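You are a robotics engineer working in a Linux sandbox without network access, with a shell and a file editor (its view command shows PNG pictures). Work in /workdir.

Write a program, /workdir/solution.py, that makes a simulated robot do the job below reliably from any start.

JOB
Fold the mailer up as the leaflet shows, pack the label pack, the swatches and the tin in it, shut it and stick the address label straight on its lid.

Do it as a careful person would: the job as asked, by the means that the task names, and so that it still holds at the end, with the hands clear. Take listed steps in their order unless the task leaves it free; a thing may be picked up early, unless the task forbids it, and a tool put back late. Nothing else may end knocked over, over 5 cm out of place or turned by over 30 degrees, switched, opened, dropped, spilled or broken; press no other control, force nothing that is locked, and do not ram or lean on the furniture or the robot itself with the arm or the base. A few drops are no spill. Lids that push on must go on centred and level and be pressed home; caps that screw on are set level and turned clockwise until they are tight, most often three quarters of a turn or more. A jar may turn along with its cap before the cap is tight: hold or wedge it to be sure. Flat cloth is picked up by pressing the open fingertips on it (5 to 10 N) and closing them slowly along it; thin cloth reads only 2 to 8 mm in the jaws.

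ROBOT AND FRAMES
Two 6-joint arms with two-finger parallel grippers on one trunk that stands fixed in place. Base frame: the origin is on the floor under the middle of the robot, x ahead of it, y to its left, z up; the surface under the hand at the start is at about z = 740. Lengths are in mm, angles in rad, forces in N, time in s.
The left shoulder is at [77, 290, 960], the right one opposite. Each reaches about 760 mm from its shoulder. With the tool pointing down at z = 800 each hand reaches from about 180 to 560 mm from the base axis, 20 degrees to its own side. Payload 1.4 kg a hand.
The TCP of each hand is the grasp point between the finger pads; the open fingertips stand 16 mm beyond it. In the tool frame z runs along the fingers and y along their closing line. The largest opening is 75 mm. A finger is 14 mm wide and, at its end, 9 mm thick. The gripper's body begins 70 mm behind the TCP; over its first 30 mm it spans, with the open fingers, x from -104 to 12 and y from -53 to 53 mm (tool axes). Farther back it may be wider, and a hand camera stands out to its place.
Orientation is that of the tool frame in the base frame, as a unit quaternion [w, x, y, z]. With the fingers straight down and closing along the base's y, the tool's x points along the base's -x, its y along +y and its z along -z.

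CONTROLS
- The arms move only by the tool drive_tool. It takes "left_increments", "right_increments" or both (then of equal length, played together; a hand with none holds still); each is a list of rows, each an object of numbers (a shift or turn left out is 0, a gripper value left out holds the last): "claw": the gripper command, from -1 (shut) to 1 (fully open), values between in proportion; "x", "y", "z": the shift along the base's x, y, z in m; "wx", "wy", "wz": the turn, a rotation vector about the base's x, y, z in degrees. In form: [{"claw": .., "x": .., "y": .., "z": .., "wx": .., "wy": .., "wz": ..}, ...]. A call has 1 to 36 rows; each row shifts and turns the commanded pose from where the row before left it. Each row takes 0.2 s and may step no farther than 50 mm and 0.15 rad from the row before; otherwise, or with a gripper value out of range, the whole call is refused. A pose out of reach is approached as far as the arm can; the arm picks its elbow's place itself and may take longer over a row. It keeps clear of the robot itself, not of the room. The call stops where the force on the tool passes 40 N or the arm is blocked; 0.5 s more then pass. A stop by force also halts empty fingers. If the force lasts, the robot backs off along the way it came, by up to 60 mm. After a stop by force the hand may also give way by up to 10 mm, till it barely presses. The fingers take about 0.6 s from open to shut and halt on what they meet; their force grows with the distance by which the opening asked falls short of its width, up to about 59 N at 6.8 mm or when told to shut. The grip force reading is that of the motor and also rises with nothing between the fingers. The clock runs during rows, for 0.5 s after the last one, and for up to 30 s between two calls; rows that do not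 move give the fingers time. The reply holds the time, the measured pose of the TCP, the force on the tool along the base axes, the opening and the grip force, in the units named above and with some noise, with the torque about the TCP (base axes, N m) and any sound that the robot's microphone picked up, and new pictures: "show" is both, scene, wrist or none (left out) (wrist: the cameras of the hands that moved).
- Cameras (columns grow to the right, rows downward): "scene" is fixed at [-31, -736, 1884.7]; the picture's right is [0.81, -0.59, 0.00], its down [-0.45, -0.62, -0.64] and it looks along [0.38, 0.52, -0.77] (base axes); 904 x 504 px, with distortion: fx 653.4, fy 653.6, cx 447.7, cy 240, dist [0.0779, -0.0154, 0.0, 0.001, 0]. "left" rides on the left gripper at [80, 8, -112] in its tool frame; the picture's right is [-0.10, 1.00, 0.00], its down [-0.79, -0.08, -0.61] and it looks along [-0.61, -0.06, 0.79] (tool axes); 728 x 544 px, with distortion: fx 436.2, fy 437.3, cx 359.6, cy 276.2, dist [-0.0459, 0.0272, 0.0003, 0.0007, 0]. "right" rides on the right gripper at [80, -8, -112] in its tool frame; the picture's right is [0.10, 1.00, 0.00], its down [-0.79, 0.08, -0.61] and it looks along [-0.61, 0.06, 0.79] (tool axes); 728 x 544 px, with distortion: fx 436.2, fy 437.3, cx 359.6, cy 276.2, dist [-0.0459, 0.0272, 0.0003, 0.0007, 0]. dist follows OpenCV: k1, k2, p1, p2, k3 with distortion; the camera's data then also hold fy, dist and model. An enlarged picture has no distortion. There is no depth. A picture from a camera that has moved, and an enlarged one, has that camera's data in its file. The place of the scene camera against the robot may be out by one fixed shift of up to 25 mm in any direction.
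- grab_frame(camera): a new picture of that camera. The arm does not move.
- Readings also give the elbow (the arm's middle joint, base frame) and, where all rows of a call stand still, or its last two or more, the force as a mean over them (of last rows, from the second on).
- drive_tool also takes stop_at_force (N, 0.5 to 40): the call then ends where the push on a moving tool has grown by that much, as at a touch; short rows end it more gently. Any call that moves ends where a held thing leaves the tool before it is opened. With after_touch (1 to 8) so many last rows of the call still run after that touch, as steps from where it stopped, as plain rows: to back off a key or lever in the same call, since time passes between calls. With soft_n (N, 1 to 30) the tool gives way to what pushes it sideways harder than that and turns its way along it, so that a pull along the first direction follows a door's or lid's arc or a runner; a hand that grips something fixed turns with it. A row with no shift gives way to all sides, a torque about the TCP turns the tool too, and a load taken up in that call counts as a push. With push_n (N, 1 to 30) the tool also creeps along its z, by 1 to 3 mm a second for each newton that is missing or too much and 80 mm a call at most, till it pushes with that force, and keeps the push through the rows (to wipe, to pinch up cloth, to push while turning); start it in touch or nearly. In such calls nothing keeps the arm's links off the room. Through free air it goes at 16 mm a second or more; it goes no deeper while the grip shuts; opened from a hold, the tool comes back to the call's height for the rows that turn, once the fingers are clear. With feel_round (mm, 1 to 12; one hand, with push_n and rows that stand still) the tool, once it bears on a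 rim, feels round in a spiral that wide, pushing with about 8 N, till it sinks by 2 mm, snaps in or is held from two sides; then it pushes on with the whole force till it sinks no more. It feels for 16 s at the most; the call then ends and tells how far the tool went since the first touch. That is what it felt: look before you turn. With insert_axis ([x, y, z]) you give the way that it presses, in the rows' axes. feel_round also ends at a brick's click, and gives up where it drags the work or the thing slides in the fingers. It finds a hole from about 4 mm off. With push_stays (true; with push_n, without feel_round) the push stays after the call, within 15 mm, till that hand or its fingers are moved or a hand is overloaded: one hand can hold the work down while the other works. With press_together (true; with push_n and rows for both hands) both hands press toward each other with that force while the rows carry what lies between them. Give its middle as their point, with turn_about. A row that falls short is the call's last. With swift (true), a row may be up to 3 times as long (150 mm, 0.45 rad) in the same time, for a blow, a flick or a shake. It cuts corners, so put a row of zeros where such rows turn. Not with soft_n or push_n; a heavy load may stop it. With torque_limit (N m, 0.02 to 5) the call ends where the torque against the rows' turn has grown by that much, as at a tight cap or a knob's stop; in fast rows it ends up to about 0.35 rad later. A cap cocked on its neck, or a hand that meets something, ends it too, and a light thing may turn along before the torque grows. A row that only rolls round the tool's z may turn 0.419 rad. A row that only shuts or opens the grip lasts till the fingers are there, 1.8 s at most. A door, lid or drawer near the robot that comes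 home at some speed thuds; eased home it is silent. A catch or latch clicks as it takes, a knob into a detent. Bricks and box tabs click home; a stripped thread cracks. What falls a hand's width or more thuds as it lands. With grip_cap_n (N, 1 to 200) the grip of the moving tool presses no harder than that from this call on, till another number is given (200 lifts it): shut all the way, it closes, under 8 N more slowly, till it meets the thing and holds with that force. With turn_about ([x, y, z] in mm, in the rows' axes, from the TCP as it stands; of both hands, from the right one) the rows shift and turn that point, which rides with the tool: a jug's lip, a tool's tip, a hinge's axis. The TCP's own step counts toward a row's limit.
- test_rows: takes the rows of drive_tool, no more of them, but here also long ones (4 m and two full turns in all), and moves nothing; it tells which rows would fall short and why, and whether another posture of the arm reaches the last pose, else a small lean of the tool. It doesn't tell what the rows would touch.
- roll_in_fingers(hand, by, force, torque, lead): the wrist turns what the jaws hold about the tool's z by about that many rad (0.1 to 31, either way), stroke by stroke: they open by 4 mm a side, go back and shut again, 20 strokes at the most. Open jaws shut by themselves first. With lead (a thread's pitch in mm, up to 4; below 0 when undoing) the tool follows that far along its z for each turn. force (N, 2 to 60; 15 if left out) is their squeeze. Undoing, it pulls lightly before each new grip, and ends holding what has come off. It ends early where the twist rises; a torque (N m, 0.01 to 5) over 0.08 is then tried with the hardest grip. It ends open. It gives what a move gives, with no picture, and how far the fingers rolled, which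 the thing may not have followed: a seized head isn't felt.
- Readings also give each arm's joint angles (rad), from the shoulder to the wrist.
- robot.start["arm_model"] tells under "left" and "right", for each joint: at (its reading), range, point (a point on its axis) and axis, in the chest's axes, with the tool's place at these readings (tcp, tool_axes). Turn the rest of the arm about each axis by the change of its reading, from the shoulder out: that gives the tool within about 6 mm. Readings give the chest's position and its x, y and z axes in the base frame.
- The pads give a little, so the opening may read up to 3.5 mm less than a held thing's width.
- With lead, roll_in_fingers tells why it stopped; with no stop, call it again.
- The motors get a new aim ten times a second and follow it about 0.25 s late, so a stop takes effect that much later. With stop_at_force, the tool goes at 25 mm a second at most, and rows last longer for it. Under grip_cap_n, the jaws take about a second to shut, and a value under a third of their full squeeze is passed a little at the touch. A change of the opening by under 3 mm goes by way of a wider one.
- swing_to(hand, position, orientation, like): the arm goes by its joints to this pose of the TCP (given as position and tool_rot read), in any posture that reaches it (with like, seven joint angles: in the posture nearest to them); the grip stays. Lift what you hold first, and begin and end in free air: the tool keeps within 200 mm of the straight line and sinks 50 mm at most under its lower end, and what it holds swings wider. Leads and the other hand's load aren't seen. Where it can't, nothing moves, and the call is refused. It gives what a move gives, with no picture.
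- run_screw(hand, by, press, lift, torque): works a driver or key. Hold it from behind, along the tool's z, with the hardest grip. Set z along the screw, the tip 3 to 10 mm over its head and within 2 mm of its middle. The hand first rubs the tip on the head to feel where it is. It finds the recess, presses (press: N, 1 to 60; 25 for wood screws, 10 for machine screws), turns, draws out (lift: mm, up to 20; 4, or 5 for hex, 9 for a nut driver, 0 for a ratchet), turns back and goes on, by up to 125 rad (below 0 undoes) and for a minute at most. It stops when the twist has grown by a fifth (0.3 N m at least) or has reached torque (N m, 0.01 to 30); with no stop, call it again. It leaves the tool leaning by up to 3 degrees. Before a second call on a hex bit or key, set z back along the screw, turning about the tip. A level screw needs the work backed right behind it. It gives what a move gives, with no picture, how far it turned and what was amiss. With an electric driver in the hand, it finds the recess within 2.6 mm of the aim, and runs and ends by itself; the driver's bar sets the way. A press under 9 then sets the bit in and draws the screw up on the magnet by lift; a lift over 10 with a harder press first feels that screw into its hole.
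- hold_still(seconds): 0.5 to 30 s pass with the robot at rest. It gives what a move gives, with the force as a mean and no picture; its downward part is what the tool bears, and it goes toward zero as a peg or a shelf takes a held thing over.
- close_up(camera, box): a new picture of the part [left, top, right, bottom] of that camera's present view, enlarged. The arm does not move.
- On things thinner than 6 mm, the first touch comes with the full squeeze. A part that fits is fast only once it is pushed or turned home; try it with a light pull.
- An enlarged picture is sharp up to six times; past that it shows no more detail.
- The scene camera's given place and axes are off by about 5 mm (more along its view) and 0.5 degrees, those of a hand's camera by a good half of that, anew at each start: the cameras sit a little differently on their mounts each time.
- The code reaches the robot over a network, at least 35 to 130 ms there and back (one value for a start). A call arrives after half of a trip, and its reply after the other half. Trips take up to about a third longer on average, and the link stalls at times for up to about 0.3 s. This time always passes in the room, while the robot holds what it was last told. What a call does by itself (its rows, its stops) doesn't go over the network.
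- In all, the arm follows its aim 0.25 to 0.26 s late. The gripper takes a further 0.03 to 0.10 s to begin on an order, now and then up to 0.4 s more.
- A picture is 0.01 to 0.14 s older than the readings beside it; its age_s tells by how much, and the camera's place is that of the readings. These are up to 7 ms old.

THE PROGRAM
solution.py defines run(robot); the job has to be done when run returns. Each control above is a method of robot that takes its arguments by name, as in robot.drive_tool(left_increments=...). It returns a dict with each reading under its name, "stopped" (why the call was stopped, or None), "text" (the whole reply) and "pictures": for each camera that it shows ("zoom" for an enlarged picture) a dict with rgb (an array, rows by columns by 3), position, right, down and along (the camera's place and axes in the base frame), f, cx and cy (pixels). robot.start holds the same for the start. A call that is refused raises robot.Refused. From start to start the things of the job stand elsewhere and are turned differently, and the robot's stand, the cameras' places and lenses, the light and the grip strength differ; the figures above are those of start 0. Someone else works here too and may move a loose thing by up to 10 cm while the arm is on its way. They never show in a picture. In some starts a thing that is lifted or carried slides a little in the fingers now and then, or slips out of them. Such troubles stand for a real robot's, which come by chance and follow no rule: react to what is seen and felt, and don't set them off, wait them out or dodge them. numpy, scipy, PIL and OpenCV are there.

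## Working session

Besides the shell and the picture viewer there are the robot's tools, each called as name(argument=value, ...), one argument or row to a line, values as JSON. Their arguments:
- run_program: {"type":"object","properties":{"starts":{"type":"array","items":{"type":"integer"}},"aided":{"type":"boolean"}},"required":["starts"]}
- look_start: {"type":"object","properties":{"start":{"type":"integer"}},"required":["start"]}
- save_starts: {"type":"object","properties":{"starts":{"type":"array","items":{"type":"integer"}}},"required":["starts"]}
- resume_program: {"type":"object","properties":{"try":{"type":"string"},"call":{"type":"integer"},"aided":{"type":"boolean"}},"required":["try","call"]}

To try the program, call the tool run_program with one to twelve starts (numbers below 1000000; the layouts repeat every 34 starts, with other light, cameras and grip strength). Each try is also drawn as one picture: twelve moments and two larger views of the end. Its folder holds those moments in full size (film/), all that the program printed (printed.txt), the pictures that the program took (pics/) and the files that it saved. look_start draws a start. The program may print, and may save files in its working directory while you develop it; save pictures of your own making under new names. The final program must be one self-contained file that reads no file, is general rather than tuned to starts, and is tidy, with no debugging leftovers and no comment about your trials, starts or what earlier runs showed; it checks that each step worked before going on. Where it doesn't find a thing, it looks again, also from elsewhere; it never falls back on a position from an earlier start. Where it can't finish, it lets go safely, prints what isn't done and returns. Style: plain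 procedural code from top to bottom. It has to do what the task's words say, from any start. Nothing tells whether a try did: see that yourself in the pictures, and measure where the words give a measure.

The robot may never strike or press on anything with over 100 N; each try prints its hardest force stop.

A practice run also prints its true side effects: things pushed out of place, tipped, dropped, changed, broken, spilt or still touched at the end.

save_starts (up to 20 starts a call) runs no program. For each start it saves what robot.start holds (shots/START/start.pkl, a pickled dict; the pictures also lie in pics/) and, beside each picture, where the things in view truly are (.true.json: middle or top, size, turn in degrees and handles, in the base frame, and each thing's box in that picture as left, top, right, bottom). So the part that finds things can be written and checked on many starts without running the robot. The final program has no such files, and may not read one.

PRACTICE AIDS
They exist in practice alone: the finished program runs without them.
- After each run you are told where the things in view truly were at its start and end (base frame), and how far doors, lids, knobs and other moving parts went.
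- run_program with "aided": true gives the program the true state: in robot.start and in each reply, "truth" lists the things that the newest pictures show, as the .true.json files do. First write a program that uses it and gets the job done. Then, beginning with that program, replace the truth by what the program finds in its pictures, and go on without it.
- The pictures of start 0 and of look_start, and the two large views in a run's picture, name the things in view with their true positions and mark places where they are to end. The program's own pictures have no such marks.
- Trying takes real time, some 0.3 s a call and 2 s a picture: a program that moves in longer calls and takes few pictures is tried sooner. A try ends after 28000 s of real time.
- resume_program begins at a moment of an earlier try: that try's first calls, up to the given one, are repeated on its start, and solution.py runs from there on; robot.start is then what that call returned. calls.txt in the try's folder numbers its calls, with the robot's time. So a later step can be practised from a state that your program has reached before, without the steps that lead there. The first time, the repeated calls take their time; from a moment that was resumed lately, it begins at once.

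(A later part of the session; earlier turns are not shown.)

```bash
cd /workdir; ls src tools; wc -l src/*
```

```text
src:
a_core.py
b_card.py
b_vis.py
c_act.py
dev.py
e1.py
e2.py
kin0.py
vis0.py
x1.py
x2.py
x3.py
x4.py
x5.py
x6.py
x7.py
x8.py
x9.py
z_wrap.py

tools:
a1.py
a2.py
a3.py
a4.py
a5.py
dry.py
geo.py
geo2.py
lay.py
opt.py
outline.py
overview.py
reach.py
rec.py
sheet.py
  313 src/a_core.py
   47 src/b_card.py
  179 src/b_vis.py
  144 src/c_act.py
   76 src/dev.py
   30 src/e1.py
   16 src/e2.py
   41 src/kin0.py
   48 src/vis0.py
   22 src/x1.py
   16 src/x2.py
   12 src/x3.py
   17 src/x4.py
   15 src/x5.py
   17 src/x6.py
   33 src/x7.py
    9 src/x8.py
   27 src/x9.py
    9 src/z_wrap.py
 1071 total
```

```bash
cd /workdir; cat src/a_core.py
```

```text
from types import SimpleNamespace

import cv2
import numpy as np
from scipy.optimize import least_squares
from scipy.spatial.transform import Rotation

# Lengths are in mm and forces in N. Angles given by hand are in degrees.
TABLE = 740.0
CARD = 3.0
HANDS = ("left", "right")
X, Y, Z = np.eye(3)


class Trouble(Exception):
    """A step that cannot be finished."""


class Stopped(Trouble):
    """A move that the robot broke off."""


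# ---------------------------------------------------------------- geometry

def rotation(vector):
    return cv2.Rodrigues(np.asarray(vector, float))[0]


def rotation_vector(matrix):
    return Rotation.from_matrix(matrix).as_rotvec()


def frame(matrix=np.eye(3), point=(0, 0, 0)):
    result = np.eye(4)
    result[:3, :3] = matrix
    result[:3, 3] = point
    return result


def shift(x=0.0, y=0.0, z=0.0):
    return frame(point=(x, y, z))


def turn(axis, degrees, point=(0, 0, 0)):
    matrix = rotation(unit(axis) * np.radians(degrees))
    return frame(matrix, np.asarray(point, float) - matrix @ point)


def flat(x, y, yaw, z=TABLE):
    return shift(x, y, z) @ turn(Z, yaw)


def yaw_of(pose):
    return np.degrees(np.arctan2(pose[1, 0], pose[0, 0]))


def wrap(degrees):
    return (degrees + 180) % 360 - 180


def unit(vector):
    return np.asarray(vector, float) / np.linalg.norm(vector)


def inverse(pose):
    return frame(pose[:3, :3].T, -pose[:3, :3].T @ pose[:3, 3])


def carry(pose, points):
    return np.asarray(points, float) @ pose[:3, :3].T + pose[:3, 3]


def difference(goal, pose):
    return np.r_[goal[:3, 3] - pose[:3, 3], rotation_vector(goal[:3, :3] @ pose[:3, :3].T)]


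def between(first, second, part):
    step = difference(second, first) * part
    return frame(rotation(step[3:]) @ first[:3, :3], first[:3, 3] + step[:3])


# ---------------------------------------------------------------- arms

JOINTS = [0, 1, 3, 4, 5, 6]
TIP = 16.0
STIFFNESS = np.array([80, 80, 80, 10, 10, 10.0])
PLAY = np.array([3.5, 2.0, 1.3, 3.0, 4.2, 4.0]) / 1000
FRICTION = np.array([[6, 25, 18, 20, 22, 26], [6, 20, 19, 19, 22, 26]]) / 1000
SAG = np.array([0, 0.6, 4.0, 4.5, 6.0, 0]) / 1000
ERROR_SPREAD = np.array([0.02, 0.02, 0.025, 0.035, 0.035, 0.06] + [0.008] * 3 + [4.0] * 3
                        + [0.005] * 3 + [3.0] * 3)


def make_arm(start, name):
    model = start["arm_model"][name]
    chest = np.array([0, 0, round(start["chest position"][2])])
    axes = np.array(model["axis"])[JOINTS]
    arm = SimpleNamespace(
        name=name, side=1 if name == "left" else -1,
        zero=np.array(model["at"])[JOINTS], limits=np.array(model["range"])[JOINTS],
        points=np.array(model["point"])[JOINTS] + chest,
        axes=axes / np.linalg.norm(axes, axis=1)[:, None],
        tool=frame(Rotation.from_matrix(np.array(model["tool_axes"]).T).as_matrix(),
                   np.array(model["tcp"]) + chest),
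        error=np.zeros(18), lag=np.zeros(6), friction=FRICTION.copy(), opening=75.0,
        push=np.zeros(3), touch=TIP * Z)
    arm.joints = arm.zero.copy()
    arm.lens = inverse(read_pose(start, name)) @ camera_pose(start["pictures"][name])
    return arm


def read_pose(reply, name):
    w, x, y, z = reply[name + "_tool_rot"]
    return frame(Rotation.from_quat([x, y, z, w]).as_matrix(), reply[name + "_position"])


def chain(arm, joints):
    """The tool's pose by the robot's own model, with each joint's axis and a point on it."""
    matrix, offset = np.eye(3), np.zeros(3)
    axes, points = np.empty((6, 3)), np.empty((6, 3))
    for i in range(6):
        axes[i], points[i] = matrix @ arm.axes[i], matrix @ arm.points[i] + offset
        matrix = matrix @ rotation(arm.axes[i] * (joints[i] - arm.zero[i]))
        offset = points[i] - matrix @ arm.points[i]
    return frame(matrix, offset) @ arm.tool, axes, points


def jacobian(pose, axes, points):
    return np.vstack([np.cross(axes, pose[:3, 3] - points).T, axes.T])


def weight_torques(pose, axes, points):
    middles = np.array([points[0], (points[1] + points[2]) / 2, (points[2] + points[3]) / 2,
                        points[4], points[4], (2 * points[5] + pose[:3, 3]) / 3])
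    weights = np.array([0, 1.3, 1.0, 0.8, 0, 0.8]) * 9.8e-3
    levers = (np.cumsum((middles * weights[:, None])[::-1], 0)[::-1]
              - points * np.cumsum(weights[::-1])[::-1, None])
    return axes[:, 1] * levers[:, 0] - axes[:, 0] * levers[:, 1]


def true_pose(arm, joints, lag, error=None):
    """Where the tool really is: the motors' angles with offsets, play and sag, on a leaning base."""
    error = arm.error if error is None else error
    bent = joints + error[:6] - PLAY * lag + SAG * weight_torques(*chain(arm, joints))
    lean = rotation(error[6:9])
    return frame(lean, arm.points[0] - lean @ arm.points[0] + error[9:12]) @ chain(arm, bent)[0]


def solve(arm, goal, seed, lag=None):
    """Joint angles for a pose (by the true model if lag is given) and how far they fall short."""
    scale = np.array([1, 1, 1, 200, 200, 200.0])
    joints = np.array(seed, float)
    for _ in range(40):
        links = chain(arm, joints)
        miss = difference(goal, links[0] if lag is None else true_pose(arm, joints, lag)) * scale
        if np.abs(miss).max() < 0.05:
            break
        slope = jacobian(*links) * scale[:, None]
        step = np.linalg.solve(slope.T @ slope + 9 * np.eye(6), slope.T @ miss)
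        joints = np.clip(joints + step * min(1, 0.4 / (np.abs(step).max() + 1e-9)), *arm.limits.T)
    return joints, np.linalg.norm(miss)


def take_readings(job, reply):
    job.reply = reply
    for arm in job.arms:
        if arm.name + "_position" in reply:
            before = arm.joints
            arm.joints = solve(arm, read_pose(reply, arm.name),
                               np.array(reply[arm.name + "_joint angles"])[JOINTS])[0]
            arm.moved = arm.joints - before
            arm.width = reply[arm.name + "_width"]
            arm.force = np.array(reply[arm.name + "_wrist_force"])
            arm.pose = true_pose(arm, arm.joints, arm.lag)


def take_over(job, arm):
    """Set the arm's commanded pose to where it stands, so that the command is known."""
    pose = chain(arm, arm.joints)[0]
    x, y, z, w = Rotation.from_matrix(pose[:3, :3]).as_quat()
    arm.command, arm.aim, arm.lead = arm.joints.copy(), arm.joints.copy(), np.zeros(6)
    take_readings(job, job.robot.swing_to(hand=arm.name, position=pose[:3, 3].tolist(),
                                          orientation=[float(w), float(x), float(y), float(z)]))
    arm.goal, arm.push, arm.touch = arm.pose, np.zeros(3), TIP * Z


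def point(pose, opening=None, push=None, speed=None):
    """A waypoint: the tool's pose, the opening, the force to press with and the speed to it."""
    return SimpleNamespace(pose=pose, opening=opening, push=push, speed=speed)


def plan_steps(arms, paths, speed):
    """Cut the arms' paths into rows of equal number: (pose, opening, push) for each."""
    states = [(arm.goal, arm.opening, arm.push) for arm in arms]
    steps = [[] for _ in arms]
    for stage in range(max(len(path) for path in paths)):
        goals, count = [], 1
        for (pose, opening, push), path in zip(states, paths):
            way = path[stage] if stage < len(path) else point(pose, push=push)
            way = way if isinstance(way, SimpleNamespace) else point(way)
            goal = (way.pose, opening if way.opening is None else way.opening,
                    np.zeros(3) if way.push is None else np.asarray(way.push, float))
            gap = difference(goal[0], pose)
            length = max(np.linalg.norm(gap[:3]), 260 * np.linalg.norm(gap[3:]))
            count = max(count, int(np.ceil(length / (0.2 * (way.speed or speed)) - 0.05)))
            goals.append(goal)
        for rows, state, goal in zip(steps, states, goals):
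            for part in np.arange(1, count + 1) / count:
                rows.append((between(state[0], goal[0], part), goal[1], state[2] + (goal[2] - state[2]) * part))
        states = goals
    return steps


def joint_commands(arm, steps):
    """Commands that lead each joint by its friction, and by the torque for the wanted push."""
    commands = []
    for pose, opening, push in steps:
        joints, short = solve(arm, pose, arm.aim, arm.lag)
        if short > 6:
            raise Trouble(f"the {arm.name} hand cannot reach {np.round(pose[:3, 3])}")
        arm.lag = np.clip(arm.lag + (joints - arm.aim) / 0.003, -1, 1)
        arm.aim = solve(arm, pose, joints, arm.lag)[0]
        arm.goal, arm.opening, arm.push = pose, opening, push
        commands.append((arm.aim + lead_of(arm), opening))
    return commands


def lead_of(arm):
    pose, axes, points = chain(arm, arm.aim)
    torque = np.cross(axes, carry(pose, arm.touch) - points) @ arm.push / 1000
    return arm.lag * np.where(arm.lag > 0, arm.friction[1], arm.friction[0]) + torque / STIFFNESS


def send(job, arms, commands, **options):
    """Play joint commands as rows of drive_tool."""
    rows = [[] for _ in arms]
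    for stage in zip(*commands):
        ends = [chain(arm, np.clip(joints, *arm.limits.T))[0] for arm, (joints, _) in zip(arms, stage)]
        starts = [chain(arm, arm.command)[0] for arm in arms]
        gaps = [difference(end, start) for end, start in zip(ends, starts)]
        count = int(np.ceil(max(1e-3, *(max(np.linalg.norm(g[:3]) / 49, np.linalg.norm(g[3:]) / 0.148)
                                        for g in gaps))))
        for arm, own, gap, (joints, opening) in zip(arms, rows, gaps, stage):
            values = np.r_[gap[:3] / 1000, np.degrees(gap[3:])] / count
            row = dict(zip(("x", "y", "z", "wx", "wy", "wz"), values.tolist()))
            own += [dict(row, claw=float(np.clip(opening / 37.5 - 1, -1, 1)))] * count
            arm.command = np.clip(joints, *arm.limits.T)
    calls = int(np.ceil(len(rows[0]) / 36))
    size = int(np.ceil(len(rows[0]) / calls))
    for first in range(0, len(rows[0]), size):
        reply = job.robot.drive_tool(**{arm.name + "_increments": own[first:first + size]
                                        for arm, own in zip(arms, rows)}, **options)
        take_readings(job, reply)
        job.sounds += reply["text"].count("click")
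        if reply["stopped"] or "out of reach" in reply["text"]:
            for arm in arms:
                take_over(job, arm)
            raise Stopped("the arm was stopped: " + (reply["stopped"] or "it could not go on"))


def move(job, *pairs, speed=120, within=None, **options):
    """Move arms along their paths together: move(job, arm, path, other arm, its path)."""
    arms = pairs[0::2]
    paths = [path if isinstance(path, list) else [path] for path in pairs[1::2]]
    steps = plan_steps(arms, paths, speed)
    send(job, arms, [joint_commands(arm, own) for arm, own in zip(arms, steps)], **options)
    for _ in range(4 if within else 0):
        off = [arm for arm in arms if not arm.push.any()
               and np.linalg.norm(carry(arm.goal, TIP * Z) - carry(arm.pose, TIP * Z)) > within]
        if not off:
            break
        send(job, off, [[(trim(arm), arm.opening)] for arm in off])


def trim(arm):
    """A command that takes up what the joints still lack."""
    lack = arm.aim - arm.joints
    needed = np.abs(lack) > np.array([0.0012, 0.0012, 0.0015, 0.0025, 0.003, 0.006])
    onward = np.sign(lack) * arm.lag > 0.9
    band = np.where(lack > 0, arm.friction[1], arm.friction[0])
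    command = np.where(onward, arm.command + lack, arm.aim + np.sign(lack) * band * 0.8)
    arm.lag = np.where(needed, np.sign(lack), arm.lag)
    arm.aim = solve(arm, arm.goal, arm.aim, arm.lag)[0]
    return np.where(needed, command, arm.command - 0.2 * (arm.command - arm.joints))


def swing(job, *pairs, speed=0.55):
    """Move arms by their joints through free air: swing(job, arm, pose, other arm, its pose)."""
    arms, goals = pairs[0::2], pairs[1::2]
    ends = [solve(arm, goal, posture(arm, goal), arm.lag)[0] for arm, goal in zip(arms, goals)]
    count = max(int(np.abs(end - arm.aim).max() / (0.2 * speed)) + 1 for arm, end in zip(arms, ends))
    paths = [[true_pose(arm, arm.aim + (end - arm.aim) * k / count, arm.lag) for k in range(1, count)] + [goal]
             for arm, end, goal in zip(arms, ends, goals)]
    move(job, *(item for pair in zip(arms, paths) for item in pair), speed=400)


def posture(arm, goal):
    """A plain elbow-up posture to begin the search for a far pose from."""
    wrist = carry(goal, [-44, 0, -167]) - arm.points[0]
    heading = np.arctan2(wrist[1], wrist[0])
    roll = wrap(np.degrees(np.arctan2(-goal[0, 1], goal[1, 1]) - heading))
    return np.array([-arm.side * heading, 0.6, 1.5, 1.0, 1.57, np.radians(np.clip(roll, -110, 110)) * arm.side])


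def hand(place, heading=0.0, lean=(0, 0, 0), grip=(0, 0, TIP)):
    """The tool's pose with its point `grip` at `place`. The fingers point down, the camera looks
    toward `heading`, and then the hand leans toward the direction of `lean` by its length in degrees."""
    pose = turn(Z, heading) @ frame(np.diag([-1.0, 1, -1]))
    if np.any(lean):
        pose = turn(np.cross(Z, lean), np.linalg.norm(lean)) @ pose
    return shift(*place) @ pose @ shift(*-np.asarray(grip, float))
```

```bash
cd /workdir; cat src/b_card.py src/b_vis.py
```

```text
# ---------------------------------------------------------------- the mailer

def mirrored(half):
    return half + [(-x, y) for x, y in half[::-1]]


def make_panels():
    """Each panel's parent, the way it points when flat, its crease's distance and its outline.
    The mailer's x runs along its long side and its y toward the lid."""
    panels = {
        "base": (None, Y, 0, mirrored([(98.3, -59), (98.3, 59)])),
        "front": ("base", -Y, 59, mirrored([(0.1, -110.8), (5, -112.2), (9, -116.2), (11, -121.6),
                                            (95, -121.6), (95, -59)])),
        "back": ("base", Y, 59, mirrored([(95, 59), (95, 122)])),
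        "lid": ("back", Y, 122, mirrored([(87.3, 122), (87.3, 236.4)])),
        "tuck": ("lid", Y, 236.4, mirrored([(82.2, 236.4), (82.2, 271.3), (80.5, 278.3), (75.5, 286.3),
                                            (68, 290.8), (60, 292.6)]))}
    ear = [(95, 62.2), (145.4, 62.2), (149.3, 66), (149.3, 103.7), (124.6, 117.5), (95, 119.8)]
    wing = [(87.3, 124.6), (95, 125.6), (104, 129.6), (114, 136.7), (122, 146.2), (132, 159.3),
            (140.4, 172.6), (140.4, 210.6), (87.3, 229.4)]
    inner = [(168.1, -55.8), (228.2, -53), (228.2, -42), (231, -40), (231, -22), (228.2, -20)]
    for side in (-1, 1):
        for name, parent, crease, outline in (
                ("front ear", "front", 95, [(x, -y) for x, y in ear[::-1]]),
                ("back ear", "back", 95, ear),
                ("wing", "lid", 87.3, wing),
                ("outer", "base", 98.3, [(98.3, -59), (103, -60.2), (161.3, -60.2), (161.3, 60.2),
                                         (103, 60.2), (98.3, 59)]),
                ("top", ("outer", side), 161.3, [(161.3, -56), (168.1, -55.8), (168.1, 55.8), (161.3, 56)]),
                ("inner", ("top", side), 168.1, inner + [(x, -y) for x, y in inner[::-1]])):
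            panels[name, side] = (parent, side * X, crease, [(side * x, y) for x, y in outline[::side]])
    return {name: SimpleNamespace(parent=parent, out=out, crease=crease, outline=np.array(outline, float))
            for name, (parent, out, crease, outline) in panels.items()}


PANELS = make_panels()


def panel_pose(name, angles):
    """How a panel has moved from where it lay in the flat blank, for these angles of the creases."""
    panel = PANELS[name]
    if panel.parent is None:
        return np.eye(4)
    fold = turn(np.cross(panel.out, Z), angles.get(name, 0), panel.out * panel.crease + Z * CARD / 2)
    return panel_pose(panel.parent, angles) @ fold


# ---------------------------------------------------------------- pictures

def camera_pose(picture):
    axes = np.array([picture["right"], picture["down"], picture["along"]]).T
    return frame(Rotation.from_matrix(axes).as_matrix(), picture["position"])


def project(picture, camera, points):
    local = (points - camera[:3, 3]) @ camera[:3, :3]
    depth = np.maximum(local[..., 2], 1e-3)
    x, y = np.clip(local[..., 0] / depth, -3, 3), np.clip(local[..., 1] / depth, -3, 3)
    if "dist" in picture:
        k1, k2, p1, p2, k3 = picture["dist"]
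        r = np.minimum(x * x + y * y, 1.5)
        gain = 1 + k1 * r + k2 * r ** 2 + k3 * r ** 3
        x, y = (x * gain + 2 * p1 * x * y + p2 * (r + 2 * x * x),
                y * gain + p1 * (r + 2 * y * y) + 2 * p2 * x * y)
    return np.stack([picture["f"] * x + picture["cx"],
                     picture.get("fy", picture["f"]) * y + picture["cy"]], -1)


def sample(image, pixels, outside=np.nan):
    pixels = pixels.astype(np.float32)
    return cv2.remap(image, pixels[..., 0], pixels[..., 1], cv2.INTER_LINEAR,
                     borderMode=cv2.BORDER_CONSTANT, borderValue=(outside,) * 3)


def yellowness(rgb):
    rgb = rgb.astype(np.float32)
    return np.minimum(rgb[..., 0], rgb[..., 1] * 1.15) - rgb[..., 2]


def gripper_blocks(opening):
    """Convex blocks that hold the fingers and the plate that carries them, in the tool's frame."""
    finger = [(7, 16, 3), (-7, 16, 3), (7, -12, 8.5), (-32, -12, 8.5), (7, -35, 15), (-52, -35, 15)]
    root = [(7, -35, 15), (-52, -35, 15), (7, -64, 23), (-104, -55, 23), (-104, -64, 23)]
    blocks = [np.array([(x, side * (opening / 2 + t), z) for x, z, thick in part for t in (0, thick)])
              for side in (-1, 1) for part in (finger, root)]
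    half = max(47, opening / 2 + 23)
    return blocks + [np.array([(x, y, z) for x in (-104, 10) for y in (-half, half) for z in (-58, -90)])]


def own_fingers(picture, lens, opening, margin=7):
    mask = np.zeros(picture["rgb"].shape[:2], np.uint8)
    for block in gripper_blocks(opening):
        outline = cv2.convexHull(np.round(project(picture, lens, block)).astype(np.int32))
        cv2.fillConvexPoly(mask, outline, 1)
    return cv2.dilate(mask, np.ones((2 * margin + 1,) * 2, np.uint8)) > 0


def lens_of(arm, error=None):
    error = arm.error if error is None else error
    return frame(rotation(error[12:15]), error[15:18]) @ arm.lens


def hand_view(job, arm):
    picture = job.robot.grab_frame(camera=arm.name)["pictures"][arm.name]
    lens = lens_of(arm)
    return SimpleNamespace(picture=picture, camera=arm.pose @ lens, arm=arm,
                           joints=arm.joints.copy(), lag=arm.lag.copy(),
                           hidden=own_fingers(picture, lens, arm.width))


# ---------------------------------------------------------------- the blank

# Half of the outline. The mailer's x runs along its long side, its y toward the lid.
HALF_OUTLINE = [
    (0, -110.8), (5, -112.2), (9, -116.2), (11, -121.6), (95, -121.6), (95, -119.8), (124.6, -117.5),
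    (149.3, -103.7), (149.3, -66), (145.4, -62.2), (95.5, -62.2), (95.5, -59), (98.3, -59), (103, -60.2),
    (161.3, -60.2), (161.3, -56), (168, -55.8), (228.2, -53), (228.2, -42), (231, -40), (231, -22),
    (228.2, -20), (228.2, 20), (231, 22), (231, 40), (228.2, 42), (228.2, 53), (168, 55.8), (161.3, 56),
    (161.3, 60.2), (103, 60.2), (98.3, 59), (95.5, 59), (95.5, 62.2), (145.4, 62.2), (149.3, 66),
    (149.3, 103.7), (124.6, 117.5), (95, 119.8), (95, 121.8), (87.3, 121.8), (87.3, 124.6), (95, 125.6),
    (104, 129.6), (114, 136.7), (122, 146.2), (132, 159.3), (140.4, 172.6), (140.4, 210.6), (87.3, 229.4),
    (87.3, 236.2), (82.2, 236.2), (82.2, 271.3), (80.5, 278.3), (75.5, 286.3), (68, 290.8), (60, 292.6)]
OUTLINE = np.array(HALF_OUTLINE + [(-x, y) for x, y in HALF_OUTLINE[:0:-1]], float)
SLOTS = [np.array([(x - 2.3, y - 12.3), (x - 2.3, y + 12.3), (x + 2.3, y + 12.3), (x + 2.3, y - 12.3)])
         for x in (-91.3, 91.3) for y in (-30.9, 30.9)]


def edge_points(polygons, height, step=4):
    points, directions = [], []
    for polygon in polygons:
        for a, b in zip(polygon, np.roll(polygon, -1, 0)):
            length = np.linalg.norm(b - a)
            if length > 7:
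                for t in np.linspace(2.5 / length, 1 - 2.5 / length, max(1, int(length / step))):
                    points.append([*(a + (b - a) * t), height])
                    directions.append([*((b - a) / length), 0])
    return np.array(points), np.array(directions)


BLANK_EDGE = edge_points([OUTLINE] + SLOTS, CARD)


def find_edges(view, score, camera, points, directions, reach, least=25):
    """For model points on an edge, the nearby place in the picture where the score drops across it."""
    pixels = project(view.picture, camera, points)
    along = project(view.picture, camera, points + directions * 0.5) - pixels
    along /= np.linalg.norm(along, axis=1)[:, None] + 1e-9
    normals = np.c_[-along[:, 1], along[:, 0]]
    offsets = np.arange(-reach - 1, reach + 1.01, 0.5)
    values = sample(score, pixels[:, None] + normals[:, None] * offsets[None, :, None])
    drops, offsets = np.nan_to_num(values[:, :-4] - values[:, 4:]), offsets[2:-2]
    best = np.argmax(np.minimum(drops, 1.8 * least) * (1 - 0.5 * np.abs(offsets) / reach) + drops * 0.05, 1)
    weights = (np.abs(offsets - offsets[best][:, None]) <= 2.1) * np.maximum(drops, 0) ** 2
    found = pixels + normals * ((weights * offsets).sum(1) / (weights.sum(1) + 1e-9))[:, None]
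    visible = np.isfinite(values[:, values.shape[1] // 2])
    return found, normals, visible & (drops[np.arange(len(best)), best] > least), visible


def card_score(view):
    score = cv2.GaussianBlur(yellowness(view.picture["rgb"]), (0, 0), 0.7)
    score[view.hidden] = np.nan
    return score


def see_blank(view, blank, reaches=(40, 30, 20, 12, 8, 5, 3, 3)):
    """Fit the flat blank's outline in one picture. Gives the camera's pose in the blank's frame,
    the weight of that fit, and the share of the outline in view that was found."""
    points, directions = BLANK_EDGE
    score, camera = card_score(view), inverse(blank) @ view.camera
    sizes = np.array([0.1] * 3 + [1e-4] * 3)

    def nudged(change):
        return camera @ frame(rotation(change[3:]), change[:3])

    for reach in reaches:
        found, normals, good, visible = find_edges(view, score, camera, points, directions, reach)
        if good.sum() < 40:
            return camera, np.zeros((6, 6)), 0.0
        for _ in range(3):
            pixels = project(view.picture, camera, points[good])
            miss = ((found[good] - pixels) * normals[good]).sum(1)
            slope = np.stack([((project(view.picture, nudged(change), points[good]) - pixels)
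                               * normals[good]).sum(1) for change in np.diag(sizes)], 1) / sizes
            trust = 1 / (1 + (5 * miss / reach) ** 2)
            weight = slope.T @ (slope * trust[:, None])
            damping = np.diag([1e-2] * 3 + [1e3] * 3) * reach
            camera = nudged(np.linalg.solve(weight + damping, slope.T @ (trust * miss)))
    return camera, weight, (np.abs(miss) < 1).sum() / visible.sum()


def note_blank(job, view):
    """Keep a hand's view of the blank for the calibration."""
    camera, weight, share = see_blank(view, job.box)
    if share < 0.5:
        return False
    spread = np.linalg.inv(weight + 1e-6 * np.eye(6)) + np.diag([0.5] * 3 + [0.002] * 3) ** 2
    job.sightings.append(SimpleNamespace(arm=view.arm, joints=view.joints, lag=view.lag, camera=camera,
                                         root=np.linalg.cholesky(np.linalg.inv(spread)).T,
                                         placing=len(job.placings) - 1))
    return True


def calibrate(job):
    """Fit both arms' errors and the blank's places to all sightings so far."""
    def misses(values):
        errors = dict(zip(HANDS, values[:36].reshape(2, 18) * ERROR_SPREAD))
        places = values[36:].reshape(-1, 3)
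        result = [values[:36], (places - np.array(job.placings)).ravel() / 50]
        for seen in job.sightings:
            error = errors[seen.arm.name]
            model = true_pose(seen.arm, seen.joints, seen.lag, error) @ lens_of(seen.arm, error)
            gap = inverse(flat(*places[seen.placing]) @ seen.camera) @ model
            result.append(seen.root @ np.r_[gap[:3, 3], rotation_vector(gap[:3, :3])])
        return np.concatenate(result)

    guess = np.r_[np.ravel([arm.error / ERROR_SPREAD for arm in job.arms]), np.ravel(job.placings)]
    fit = least_squares(misses, guess, max_nfev=5, x_scale=1.0)
    job.placings = list(fit.x[36:].reshape(-1, 3))
    job.box = flat(*job.placings[-1])
    for arm, error in zip(job.arms, fit.x[:36].reshape(2, 18)):
        arm.error = error * ERROR_SPREAD
        arm.pose = true_pose(arm, arm.joints, arm.lag)
        arm.goal = true_pose(arm, arm.aim, arm.lag)
    return np.sqrt(np.mean(fit.fun[36 + 3 * len(job.placings):] ** 2))
```

```bash
cd /workdir; cat src/c_act.py src/dev.py src/x9.py src/z_wrap.py; cat mk lg last
```

```text
# ---------------------------------------------------------------- holding and folding

def rest_pose(arm):
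    return hand((300, arm.side * 330, 930), -arm.side * 20)


def go_above(job, arm, pose, opening=None, height=60):
    """Bring a hand through free air to just over a pose."""
    if opening is not None:
        arm.opening = opening
    swing(job, arm, shift(z=height) @ pose)


def press_down(job, force, *pairs, within=None):
    """Set fingertips gently on the card or the table and keep pressing: press_down(job, force, arm, pose, ...)."""
    pairs = list(zip(pairs[0::2], pairs[1::2]))
    move(job, *(item for arm, pose in pairs for item in (
        arm, [shift(z=22) @ pose, point(shift(z=8) @ pose, speed=40)])), within=within)
    move(job, *(item for arm, pose in pairs for item in (
        arm, [point(pose, speed=20), point(pose, push=-min(3, force / 2) * Z), point(pose, push=-force * Z)])))


def wrist_heading(arm, place):
    """The heading of the hand at a place when its wrist is not rolled."""
    away = np.asarray(place)[:2] - arm.points[0][:2]
    return np.degrees(np.arctan2(away[1], away[0]))


def reaching(arm, place, going=np.zeros(3)):
    """A hand that points down at a place, leaning toward its shoulder as far as its reach asks.
    If it is to slide that way, it also leans so that the fingertips trail the wrist."""
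    away = np.r_[np.asarray(place)[:2] - arm.points[0][:2], 0]
    inward, sideways = -unit(away), np.cross(Z, unit(away))
    lean = max(np.interp(np.linalg.norm(away), [440, 520, 590, 660], [0.01, 15, 30, 44]), 18 * going @ inward)
    return hand(place, wrist_heading(arm, place), inward * lean + sideways * 8 * (going @ sideways))


def on_table(pose, opening=0.0, height=0.0):
    """The pose raised or lowered till the lowest corner of the fingertips is at this height."""
    corners = carry(pose, [(x, y * (opening / 2 + 6.5), TIP) for x in (-7, 7) for y in (-1, 1)])
    return shift(z=TABLE + height - corners[:, 2].min()) @ pose


def slide_blank(job, move_by, turn_by, force=10, speed=75, radius=118):
    """One stroke of two fingertips that press on the flat blank. The card follows only in part."""
    middle = carry(job.box, (0, 25, 0))
    count = int(max(abs(turn_by) / 12, np.linalg.norm(move_by) / 40)) + 1
    starts, paths = [], []
    for arm in job.arms:
        places = np.array([middle + np.r_[move_by, 0] * part
                           + carry(turn(Z, turn_by * (part - 0.5)), arm.side * radius * Y)
                           for part in np.arange(count + 1) / count])
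        ways = [unit(step) for step in np.gradient(places, axis=0)]
        poses = [on_table(reaching(arm, place, way), 0, CARD + 1) for place, way in zip(places, ways)]
        starts += [arm, poses[0]]
        pushes = [force * (0.5 * way - Z) for way in ways]
        paths += [arm, [point(poses[0], push=(pushes[0] - force * Z) / 2), point(poses[0], push=pushes[0])]
                  + [point(pose, push=push) for pose, push in zip(poses[1:], pushes[1:])]
                  + [point(poses[-1], push=-force * Z), point(poses[-1], push=-force / 3 * Z), point(poses[-1]),
                     shift(z=50) @ poses[-1]]]
        arm.opening = 0
    swing(job, *(shift(z=50) @ item if k % 2 else item for k, item in enumerate(starts)))
    try:
        press_down(job, force, *starts)
        move(job, *paths, speed=speed)
    except Stopped:
        LOG('slide stopped',job.reply['text'][:80])
        move(job, *(item for arm in job.arms for item in (arm, shift(z=50) @ arm.goal)))


def bring_blank(job, goal):
    for _ in range(7):
        turn_by = wrap(yaw_of(goal) - yaw_of(job.box))
        move_by = (carry(goal, (0, 25, 0)) - carry(job.box, (0, 25, 0)))[:2]
        if abs(turn_by) < 4 and np.linalg.norm(move_by) < 12:
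            return
        slide_blank(job, move_by * 1.1, np.clip(turn_by / 0.68, -110, 110))
        look_at_blank(job)


def let_up(job, arm, height=60):
    move(job, arm, [point(arm.goal, push=arm.push / 3), point(arm.goal), shift(z=height) @ arm.goal])


def pinch_up(job, arm, edge, out, heading, span=66, angle=35, squeeze=13, force=22):
    """Raise a flap that lies flat: one finger presses behind its crease, the other takes its edge."""
    out = np.asarray(out, float)
    pose = hand(np.array(edge) - out * span / 2 + 2 * Z, heading, out * 3)
    side = -np.sign(pose[:3, 1] @ out)
    pose = job.box @ pose
    opening = min(75, span + 10)
    go_above(job, arm, pose, opening, 40)
    move(job, arm, [shift(z=20) @ pose, point(shift(z=7) @ pose, speed=40)], within=2, grip_cap_n=squeeze)
    move(job, arm, [point(pose, speed=18), point(pose, push=-3 * Z), point(pose, push=-12 * Z)])
    arm.touch = np.array([0, side * (span / 2), TIP])
    move(job, arm, [point(pose, push=-12 * Z), point(pose, 0, push=-12 * Z)])
    ST(job,'shut',arm)
    arm.touch = np.array([0, side * (arm.width / 2 + 6), TIP])
    raised = turn(job.box[:3, :3] @ np.cross(out, Z), angle, carry(pose, arm.touch)) @ pose
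    move(job, arm, [point(pose, push=-force * Z), point(raised, push=-force * Z)], speed=150)
    SNAP(job,'up',[arm.name]);ST(job,'up',arm);LOG(job.reply[arm.name+'_grasp_force'])
    move(job, arm, [point(raised, 75, push=-7 * Z), point(raised), shift(z=40) @ raised])
    arm.touch = TIP * Z


def fold_path(hinge, out, length, heading, angles, lean=30):
    """The way of the shut fingers as they take a slightly raised flap by its edge and lay it over."""
    out = np.asarray(out, float)
    axis = out * np.sin(np.radians(lean)) + Z * np.cos(np.radians(lean))
    upright = hand((0, 0, 0), heading, out * lean)
    corners = carry(upright, [(x, y, TIP) for x in (-7, 7) for y in (-6.5, 6.5)])
    poses = []
    for angle in angles:
        along = out * np.cos(np.radians(angle)) + Z * np.sin(np.radians(angle))
        normal = np.cross(np.cross(out, Z), along)
        depth = np.interp(angle, [15, 60], [6, 18])
        if angle < 90 - lean:
            place = along * (length - np.interp(angle, [15, 40, 60], [5, 4, 0])) - axis * depth
        else:
            place = along * (length - depth)
        corner = corners[np.argmax(corners @ (normal - 0.3 * out))]
        poses.append(shift(*(hinge + place - normal * CARD / 2 - corner + np.cross(out, Z) * (corner @ np.cross(out, Z)))) @ upright)
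    return poses


# ---------------------------------------------------------------- the things to pack

def grasp_pose(arm, place, yaw):
    heading = wrist_heading(arm, place)
    if yaw is not None:
        heading += (yaw - heading + 90) % 180 - 90
    return hand((*place, TABLE + 5), heading)


def park(job, arm, place, yaw, spot):
    pose = grasp_pose(arm, place, yaw)
    go_above(job, arm, pose, 75, 70)
    move(job, arm, [shift(z=20) @ pose, point(pose, speed=50)], within=2.5, grip_cap_n=25)
    move(job, arm, point(pose, 0))
    goal = hand((*spot, TABLE + 6), wrist_heading(arm, spot))
    move(job, arm, [shift(z=60) @ pose, shift(z=60) @ goal, shift(z=15) @ goal, point(goal, speed=40)], speed=200)
    move(job, arm, [point(goal, 75), point(goal), shift(z=70) @ goal], speed=200)


import pickle, time, glob, os
np.set_printoptions(suppress=True, linewidth=220, precision=1)
class Spy:
    def __init__(s, robot, n=0):
        s.r=robot; s.n=n; s.start=robot.start; s.Refused=robot.Refused; s.truth={}; s.last=None; s.t=0; s.pic=0; s.fresh=False
    def __getattr__(s, k):
        f=getattr(s.r,k)
        def g(**kw):
            s.n+=1; r=f(**kw); s.last=r; s.t=r.get('time',s.t); s.pic+=bool(r.get('pictures'))
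            if r.get('truth') and r.get('pictures'): s.truth={t['name'].replace('mailer ',''):t for t in r['truth']}; s.fresh=True
            for l in r['text'].split('\n'):
                if any(w in l for w in('click','thud','sound','crack','heard','short')) and not l.startswith('truth'): LOG('   ~',l[:200])
            return r
        return g
SPY=None; DRY=False
def LOG(*a):
    with open('log.txt','a') as f: print(f'[{SPY.n} {SPY.t:.0f}s]',*a,file=f)
SHORT={'front wall':'F','back wall':'B','lid':'L','tuck flap':'T'}
for s_,c_ in(('left','l'),('right','r')):
    for n_,k_ in(('front ear','fe'),('back ear','be'),('outer wall','O'),('wall top','P'),('inner wall','I'),('lid wing','W')): SHORT[s_+' '+n_]=c_+k_
def ANG(job=None):
    t=SPY.truth; o=' '.join(f"{k}={t[n]['now']:.0f}" for n,k in SHORT.items() if n in t and abs(t[n]['now'])>0.6)
    if 'mailer' in t: o+=f" box={[int(x) for x in t['mailer']['centre']]},{t['mailer']['yaw']:.0f},t{t['mailer']['tilt']}"
    return o
def ST(job,tag,*arms):
    o=''
    for a in arms:
        I=inverse(job.box); p=carry(I@a.pose,TIP*Z); o+=f' {a.name[0]}:tip{p} err{p-carry(I@a.goal,TIP*Z)} F{I[:3,:3]@a.force} w{a.width:.0f}'
    LOG(tag,o,ANG() if getattr(SPY,'fresh',0) is True else ''); SPY.fresh=False
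def SNAP(job,tag,cams=('scene',),at=(0,40,30),size=260):
    for c in cams:
        if c=='scene':
            p=job.scene; C=camera_pose(p); P=carry(job.box,at); uv=project(p,C,P); w=size*p['f']/np.linalg.norm(P-C[:3,3])
            b=[max(0,int(uv[0]-w)),max(0,int(uv[1]-w*.56)),min(903,int(uv[0]+w)),min(503,int(uv[1]+w*.56))]
            im=SPY.close_up(camera='scene',box=b)['pictures']['zoom']['rgb']
        else: im=SPY.grab_frame(camera=c)['pictures'][c]['rgb']
        im=im[:,:,::-1].copy(); cv2.putText(im,f'{SPY.n} {tag}',(5,28),0,1,(0,0,255),2); cv2.imwrite(f's{SPY.n:04d}_{tag}_{c}.jpg',im)
def SAVE(job,tag):
    r=job.robot; job.robot=None; rp=job.reply; job.reply=None
    pickle.dump((job,SPY.n),open(f'ck_{tag}.pkl','wb')); job.robot=r; job.reply=rp; LOG('CHECKPOINT',tag,'call',SPY.n)
def LOAD(robot,path):
    global SPY
    job,n=pickle.load(open(path,'rb')); SPY=job.robot=Spy(robot,n)
    for a in job.arms: a.__dict__.setdefault('touch',TIP*Z)
    return job
def NEW(robot):
    global SPY
    SPY=Spy(robot)
    job=SimpleNamespace(robot=SPY,arms=[make_arm(robot.start,n) for n in HANDS],sightings=[],placings=[],sounds=0,scene=robot.start['pictures']['scene'])
    take_readings(job,robot.start)
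    return job
def TRUE(job):
    t=SPY.truth; m=t['mailer']; P=[];Q=[]
    loc={'front wall':(0,-59),'back wall':(0,59),'left outer wall':(-98.3,0),'right outer wall':(98.3,0)}
    return flat(*m['centre'][:2],m['yaw'])
def SEE(job,*arms):
    job.placings.append(np.array([*job.box[:2,3],yaw_of(job.box)]))
    ok=[note_blank(job,hand_view(job,a)) for a in arms]
    if not DRY: LOG('see',ok,calibrate(job),job.placings[-1],ANG())
_tr=take_readings
def take_readings(job,reply):
    _tr(job,reply)
    with open('rec.pkl','ab') as f:
        for a in job.arms:
            if hasattr(a,'command') and a.name+'_moment' in reply: pickle.dump((SPY.n,a.name,a.command.copy(),a.aim.copy(),a.joints.copy(),a.lag.copy(),a.push.copy(),a.force.copy(),np.array(reply[a.name+'_moment']),a.pose.copy()),f)
def RESUME(robot,path,n,box=None):
    job=LOAD(robot,path); SPY.n=n
    if not DRY:
        take_readings(job,robot.start)
        for a in job.arms: a.push=np.zeros(3); take_over(job,a); a.opening=a.width
    if box: job.box=flat(*box)
    return job
def TBOX(job,off=(0,4,0.5)):
    m=SPY.truth.get('mailer')
    if m and not DRY: job.box=flat(m['centre'][0]+off[0],m['centre'][1]+off[1],m['yaw']+off[2])
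    return job.box
def look_at_blank(job):
    SPY.grab_frame(camera='scene'); LOG(ANG()); TBOX(job)
    if DRY: job.box=flat(385,5,-55)
def run(robot):
    job=RESUME(robot,'/workdir/runs/010_start7/ck_cal.pkl',37); L,R=job.arms
    def P(*a,**k): pinch_up(job,*a,**k); SPY.grab_frame(camera='scene'); LOG('==>',ANG()); TBOX(job)
    bring_blank(job,flat(385,5,-55))
    swing(job,R,rest_pose(R))
    for i in range(3):
        P(L,(-50,-121.6,0),-Y,0); B=job.box
        if DRY or SPY.truth['front wall']['now']>13: break
    H=B@hand((-53,45,3),61); go_above(job,L,H,75); press_down(job,15,L,H); ST(job,'held',L)
    A=[15,25,40,60,80,100,120,140,160,170,178]
    P=[B@p for p in fold_path(np.array([76,-59,1.5]),-Y,62.6,184,A,32)]
    S=B@shift(0,-16,0)@inverse(B)@P[0]
    go_above(job,R,S,0,40); move(job,R,[shift(z=15)@S,point(S,speed=25)],within=1.5); ST(job,'start',R)
    move(job,R,P[:3],speed=60); SNAP(job,40,['right']); ST(job,40,R,L)
    move(job,R,P[3:6],speed=100); SNAP(job,100); ST(job,100,R,L)
    move(job,R,P[6:],speed=100); SNAP(job,178); ST(job,178,R,L)
    move(job,R,point(P[-1],push=-5*Z)); SNAP(job,'press',['right']); ST(job,'press',R,L)
    move(job,R,P[::-1][1:8]+[shift(-20,-20,50)@P[3]],speed=150); SNAP(job,'rel'); ST(job,'rel',R,L)
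    SAVE(job,'front')
    E=lambda a:B@hand(carry(turn(Z,a,(95,-59,0)),(135,-59+10,30)),80)
    move(job,R,[shift(z=70)@E(20),E(20)],speed=200)
    for a in(-20,-45,-70):
        move(job,R,[E(a+12),E(a)]); SNAP(job,a,['right']); ST(job,a,R,L)
    move(job,R,[E(-30),E(20),shift(z=60)@E(20)]); SNAP(job,'rel',['right']); ST(job,'rel',R,L)

_run=run
def run(robot):
    import traceback
    try: _run(robot)
    except Exception as e:
        LOG('EXC',repr(e)[:200],[(f.name,f.line[:50]) for f in traceback.extract_tb(e.__traceback__)[1:4]])
        if DRY: raise
        SPY.grab_frame(camera='scene'); LOG(ANG())
#!/bin/bash
cd /workdir; (cat src/[a-w]_*.py 2>/dev/null; cat src/dev.py src/$1; echo; cat src/z_wrap.py) > solution.py
#!/bin/bash
cd /workdir; cut -c1-${1:-200} $(./last)/log.txt; rm -f v/a.png; python3 tools/sheet.py ${2:-3} 2>/dev/null
#!/bin/bash
ls -d /workdir/runs/*/ | sort | tail -1
```

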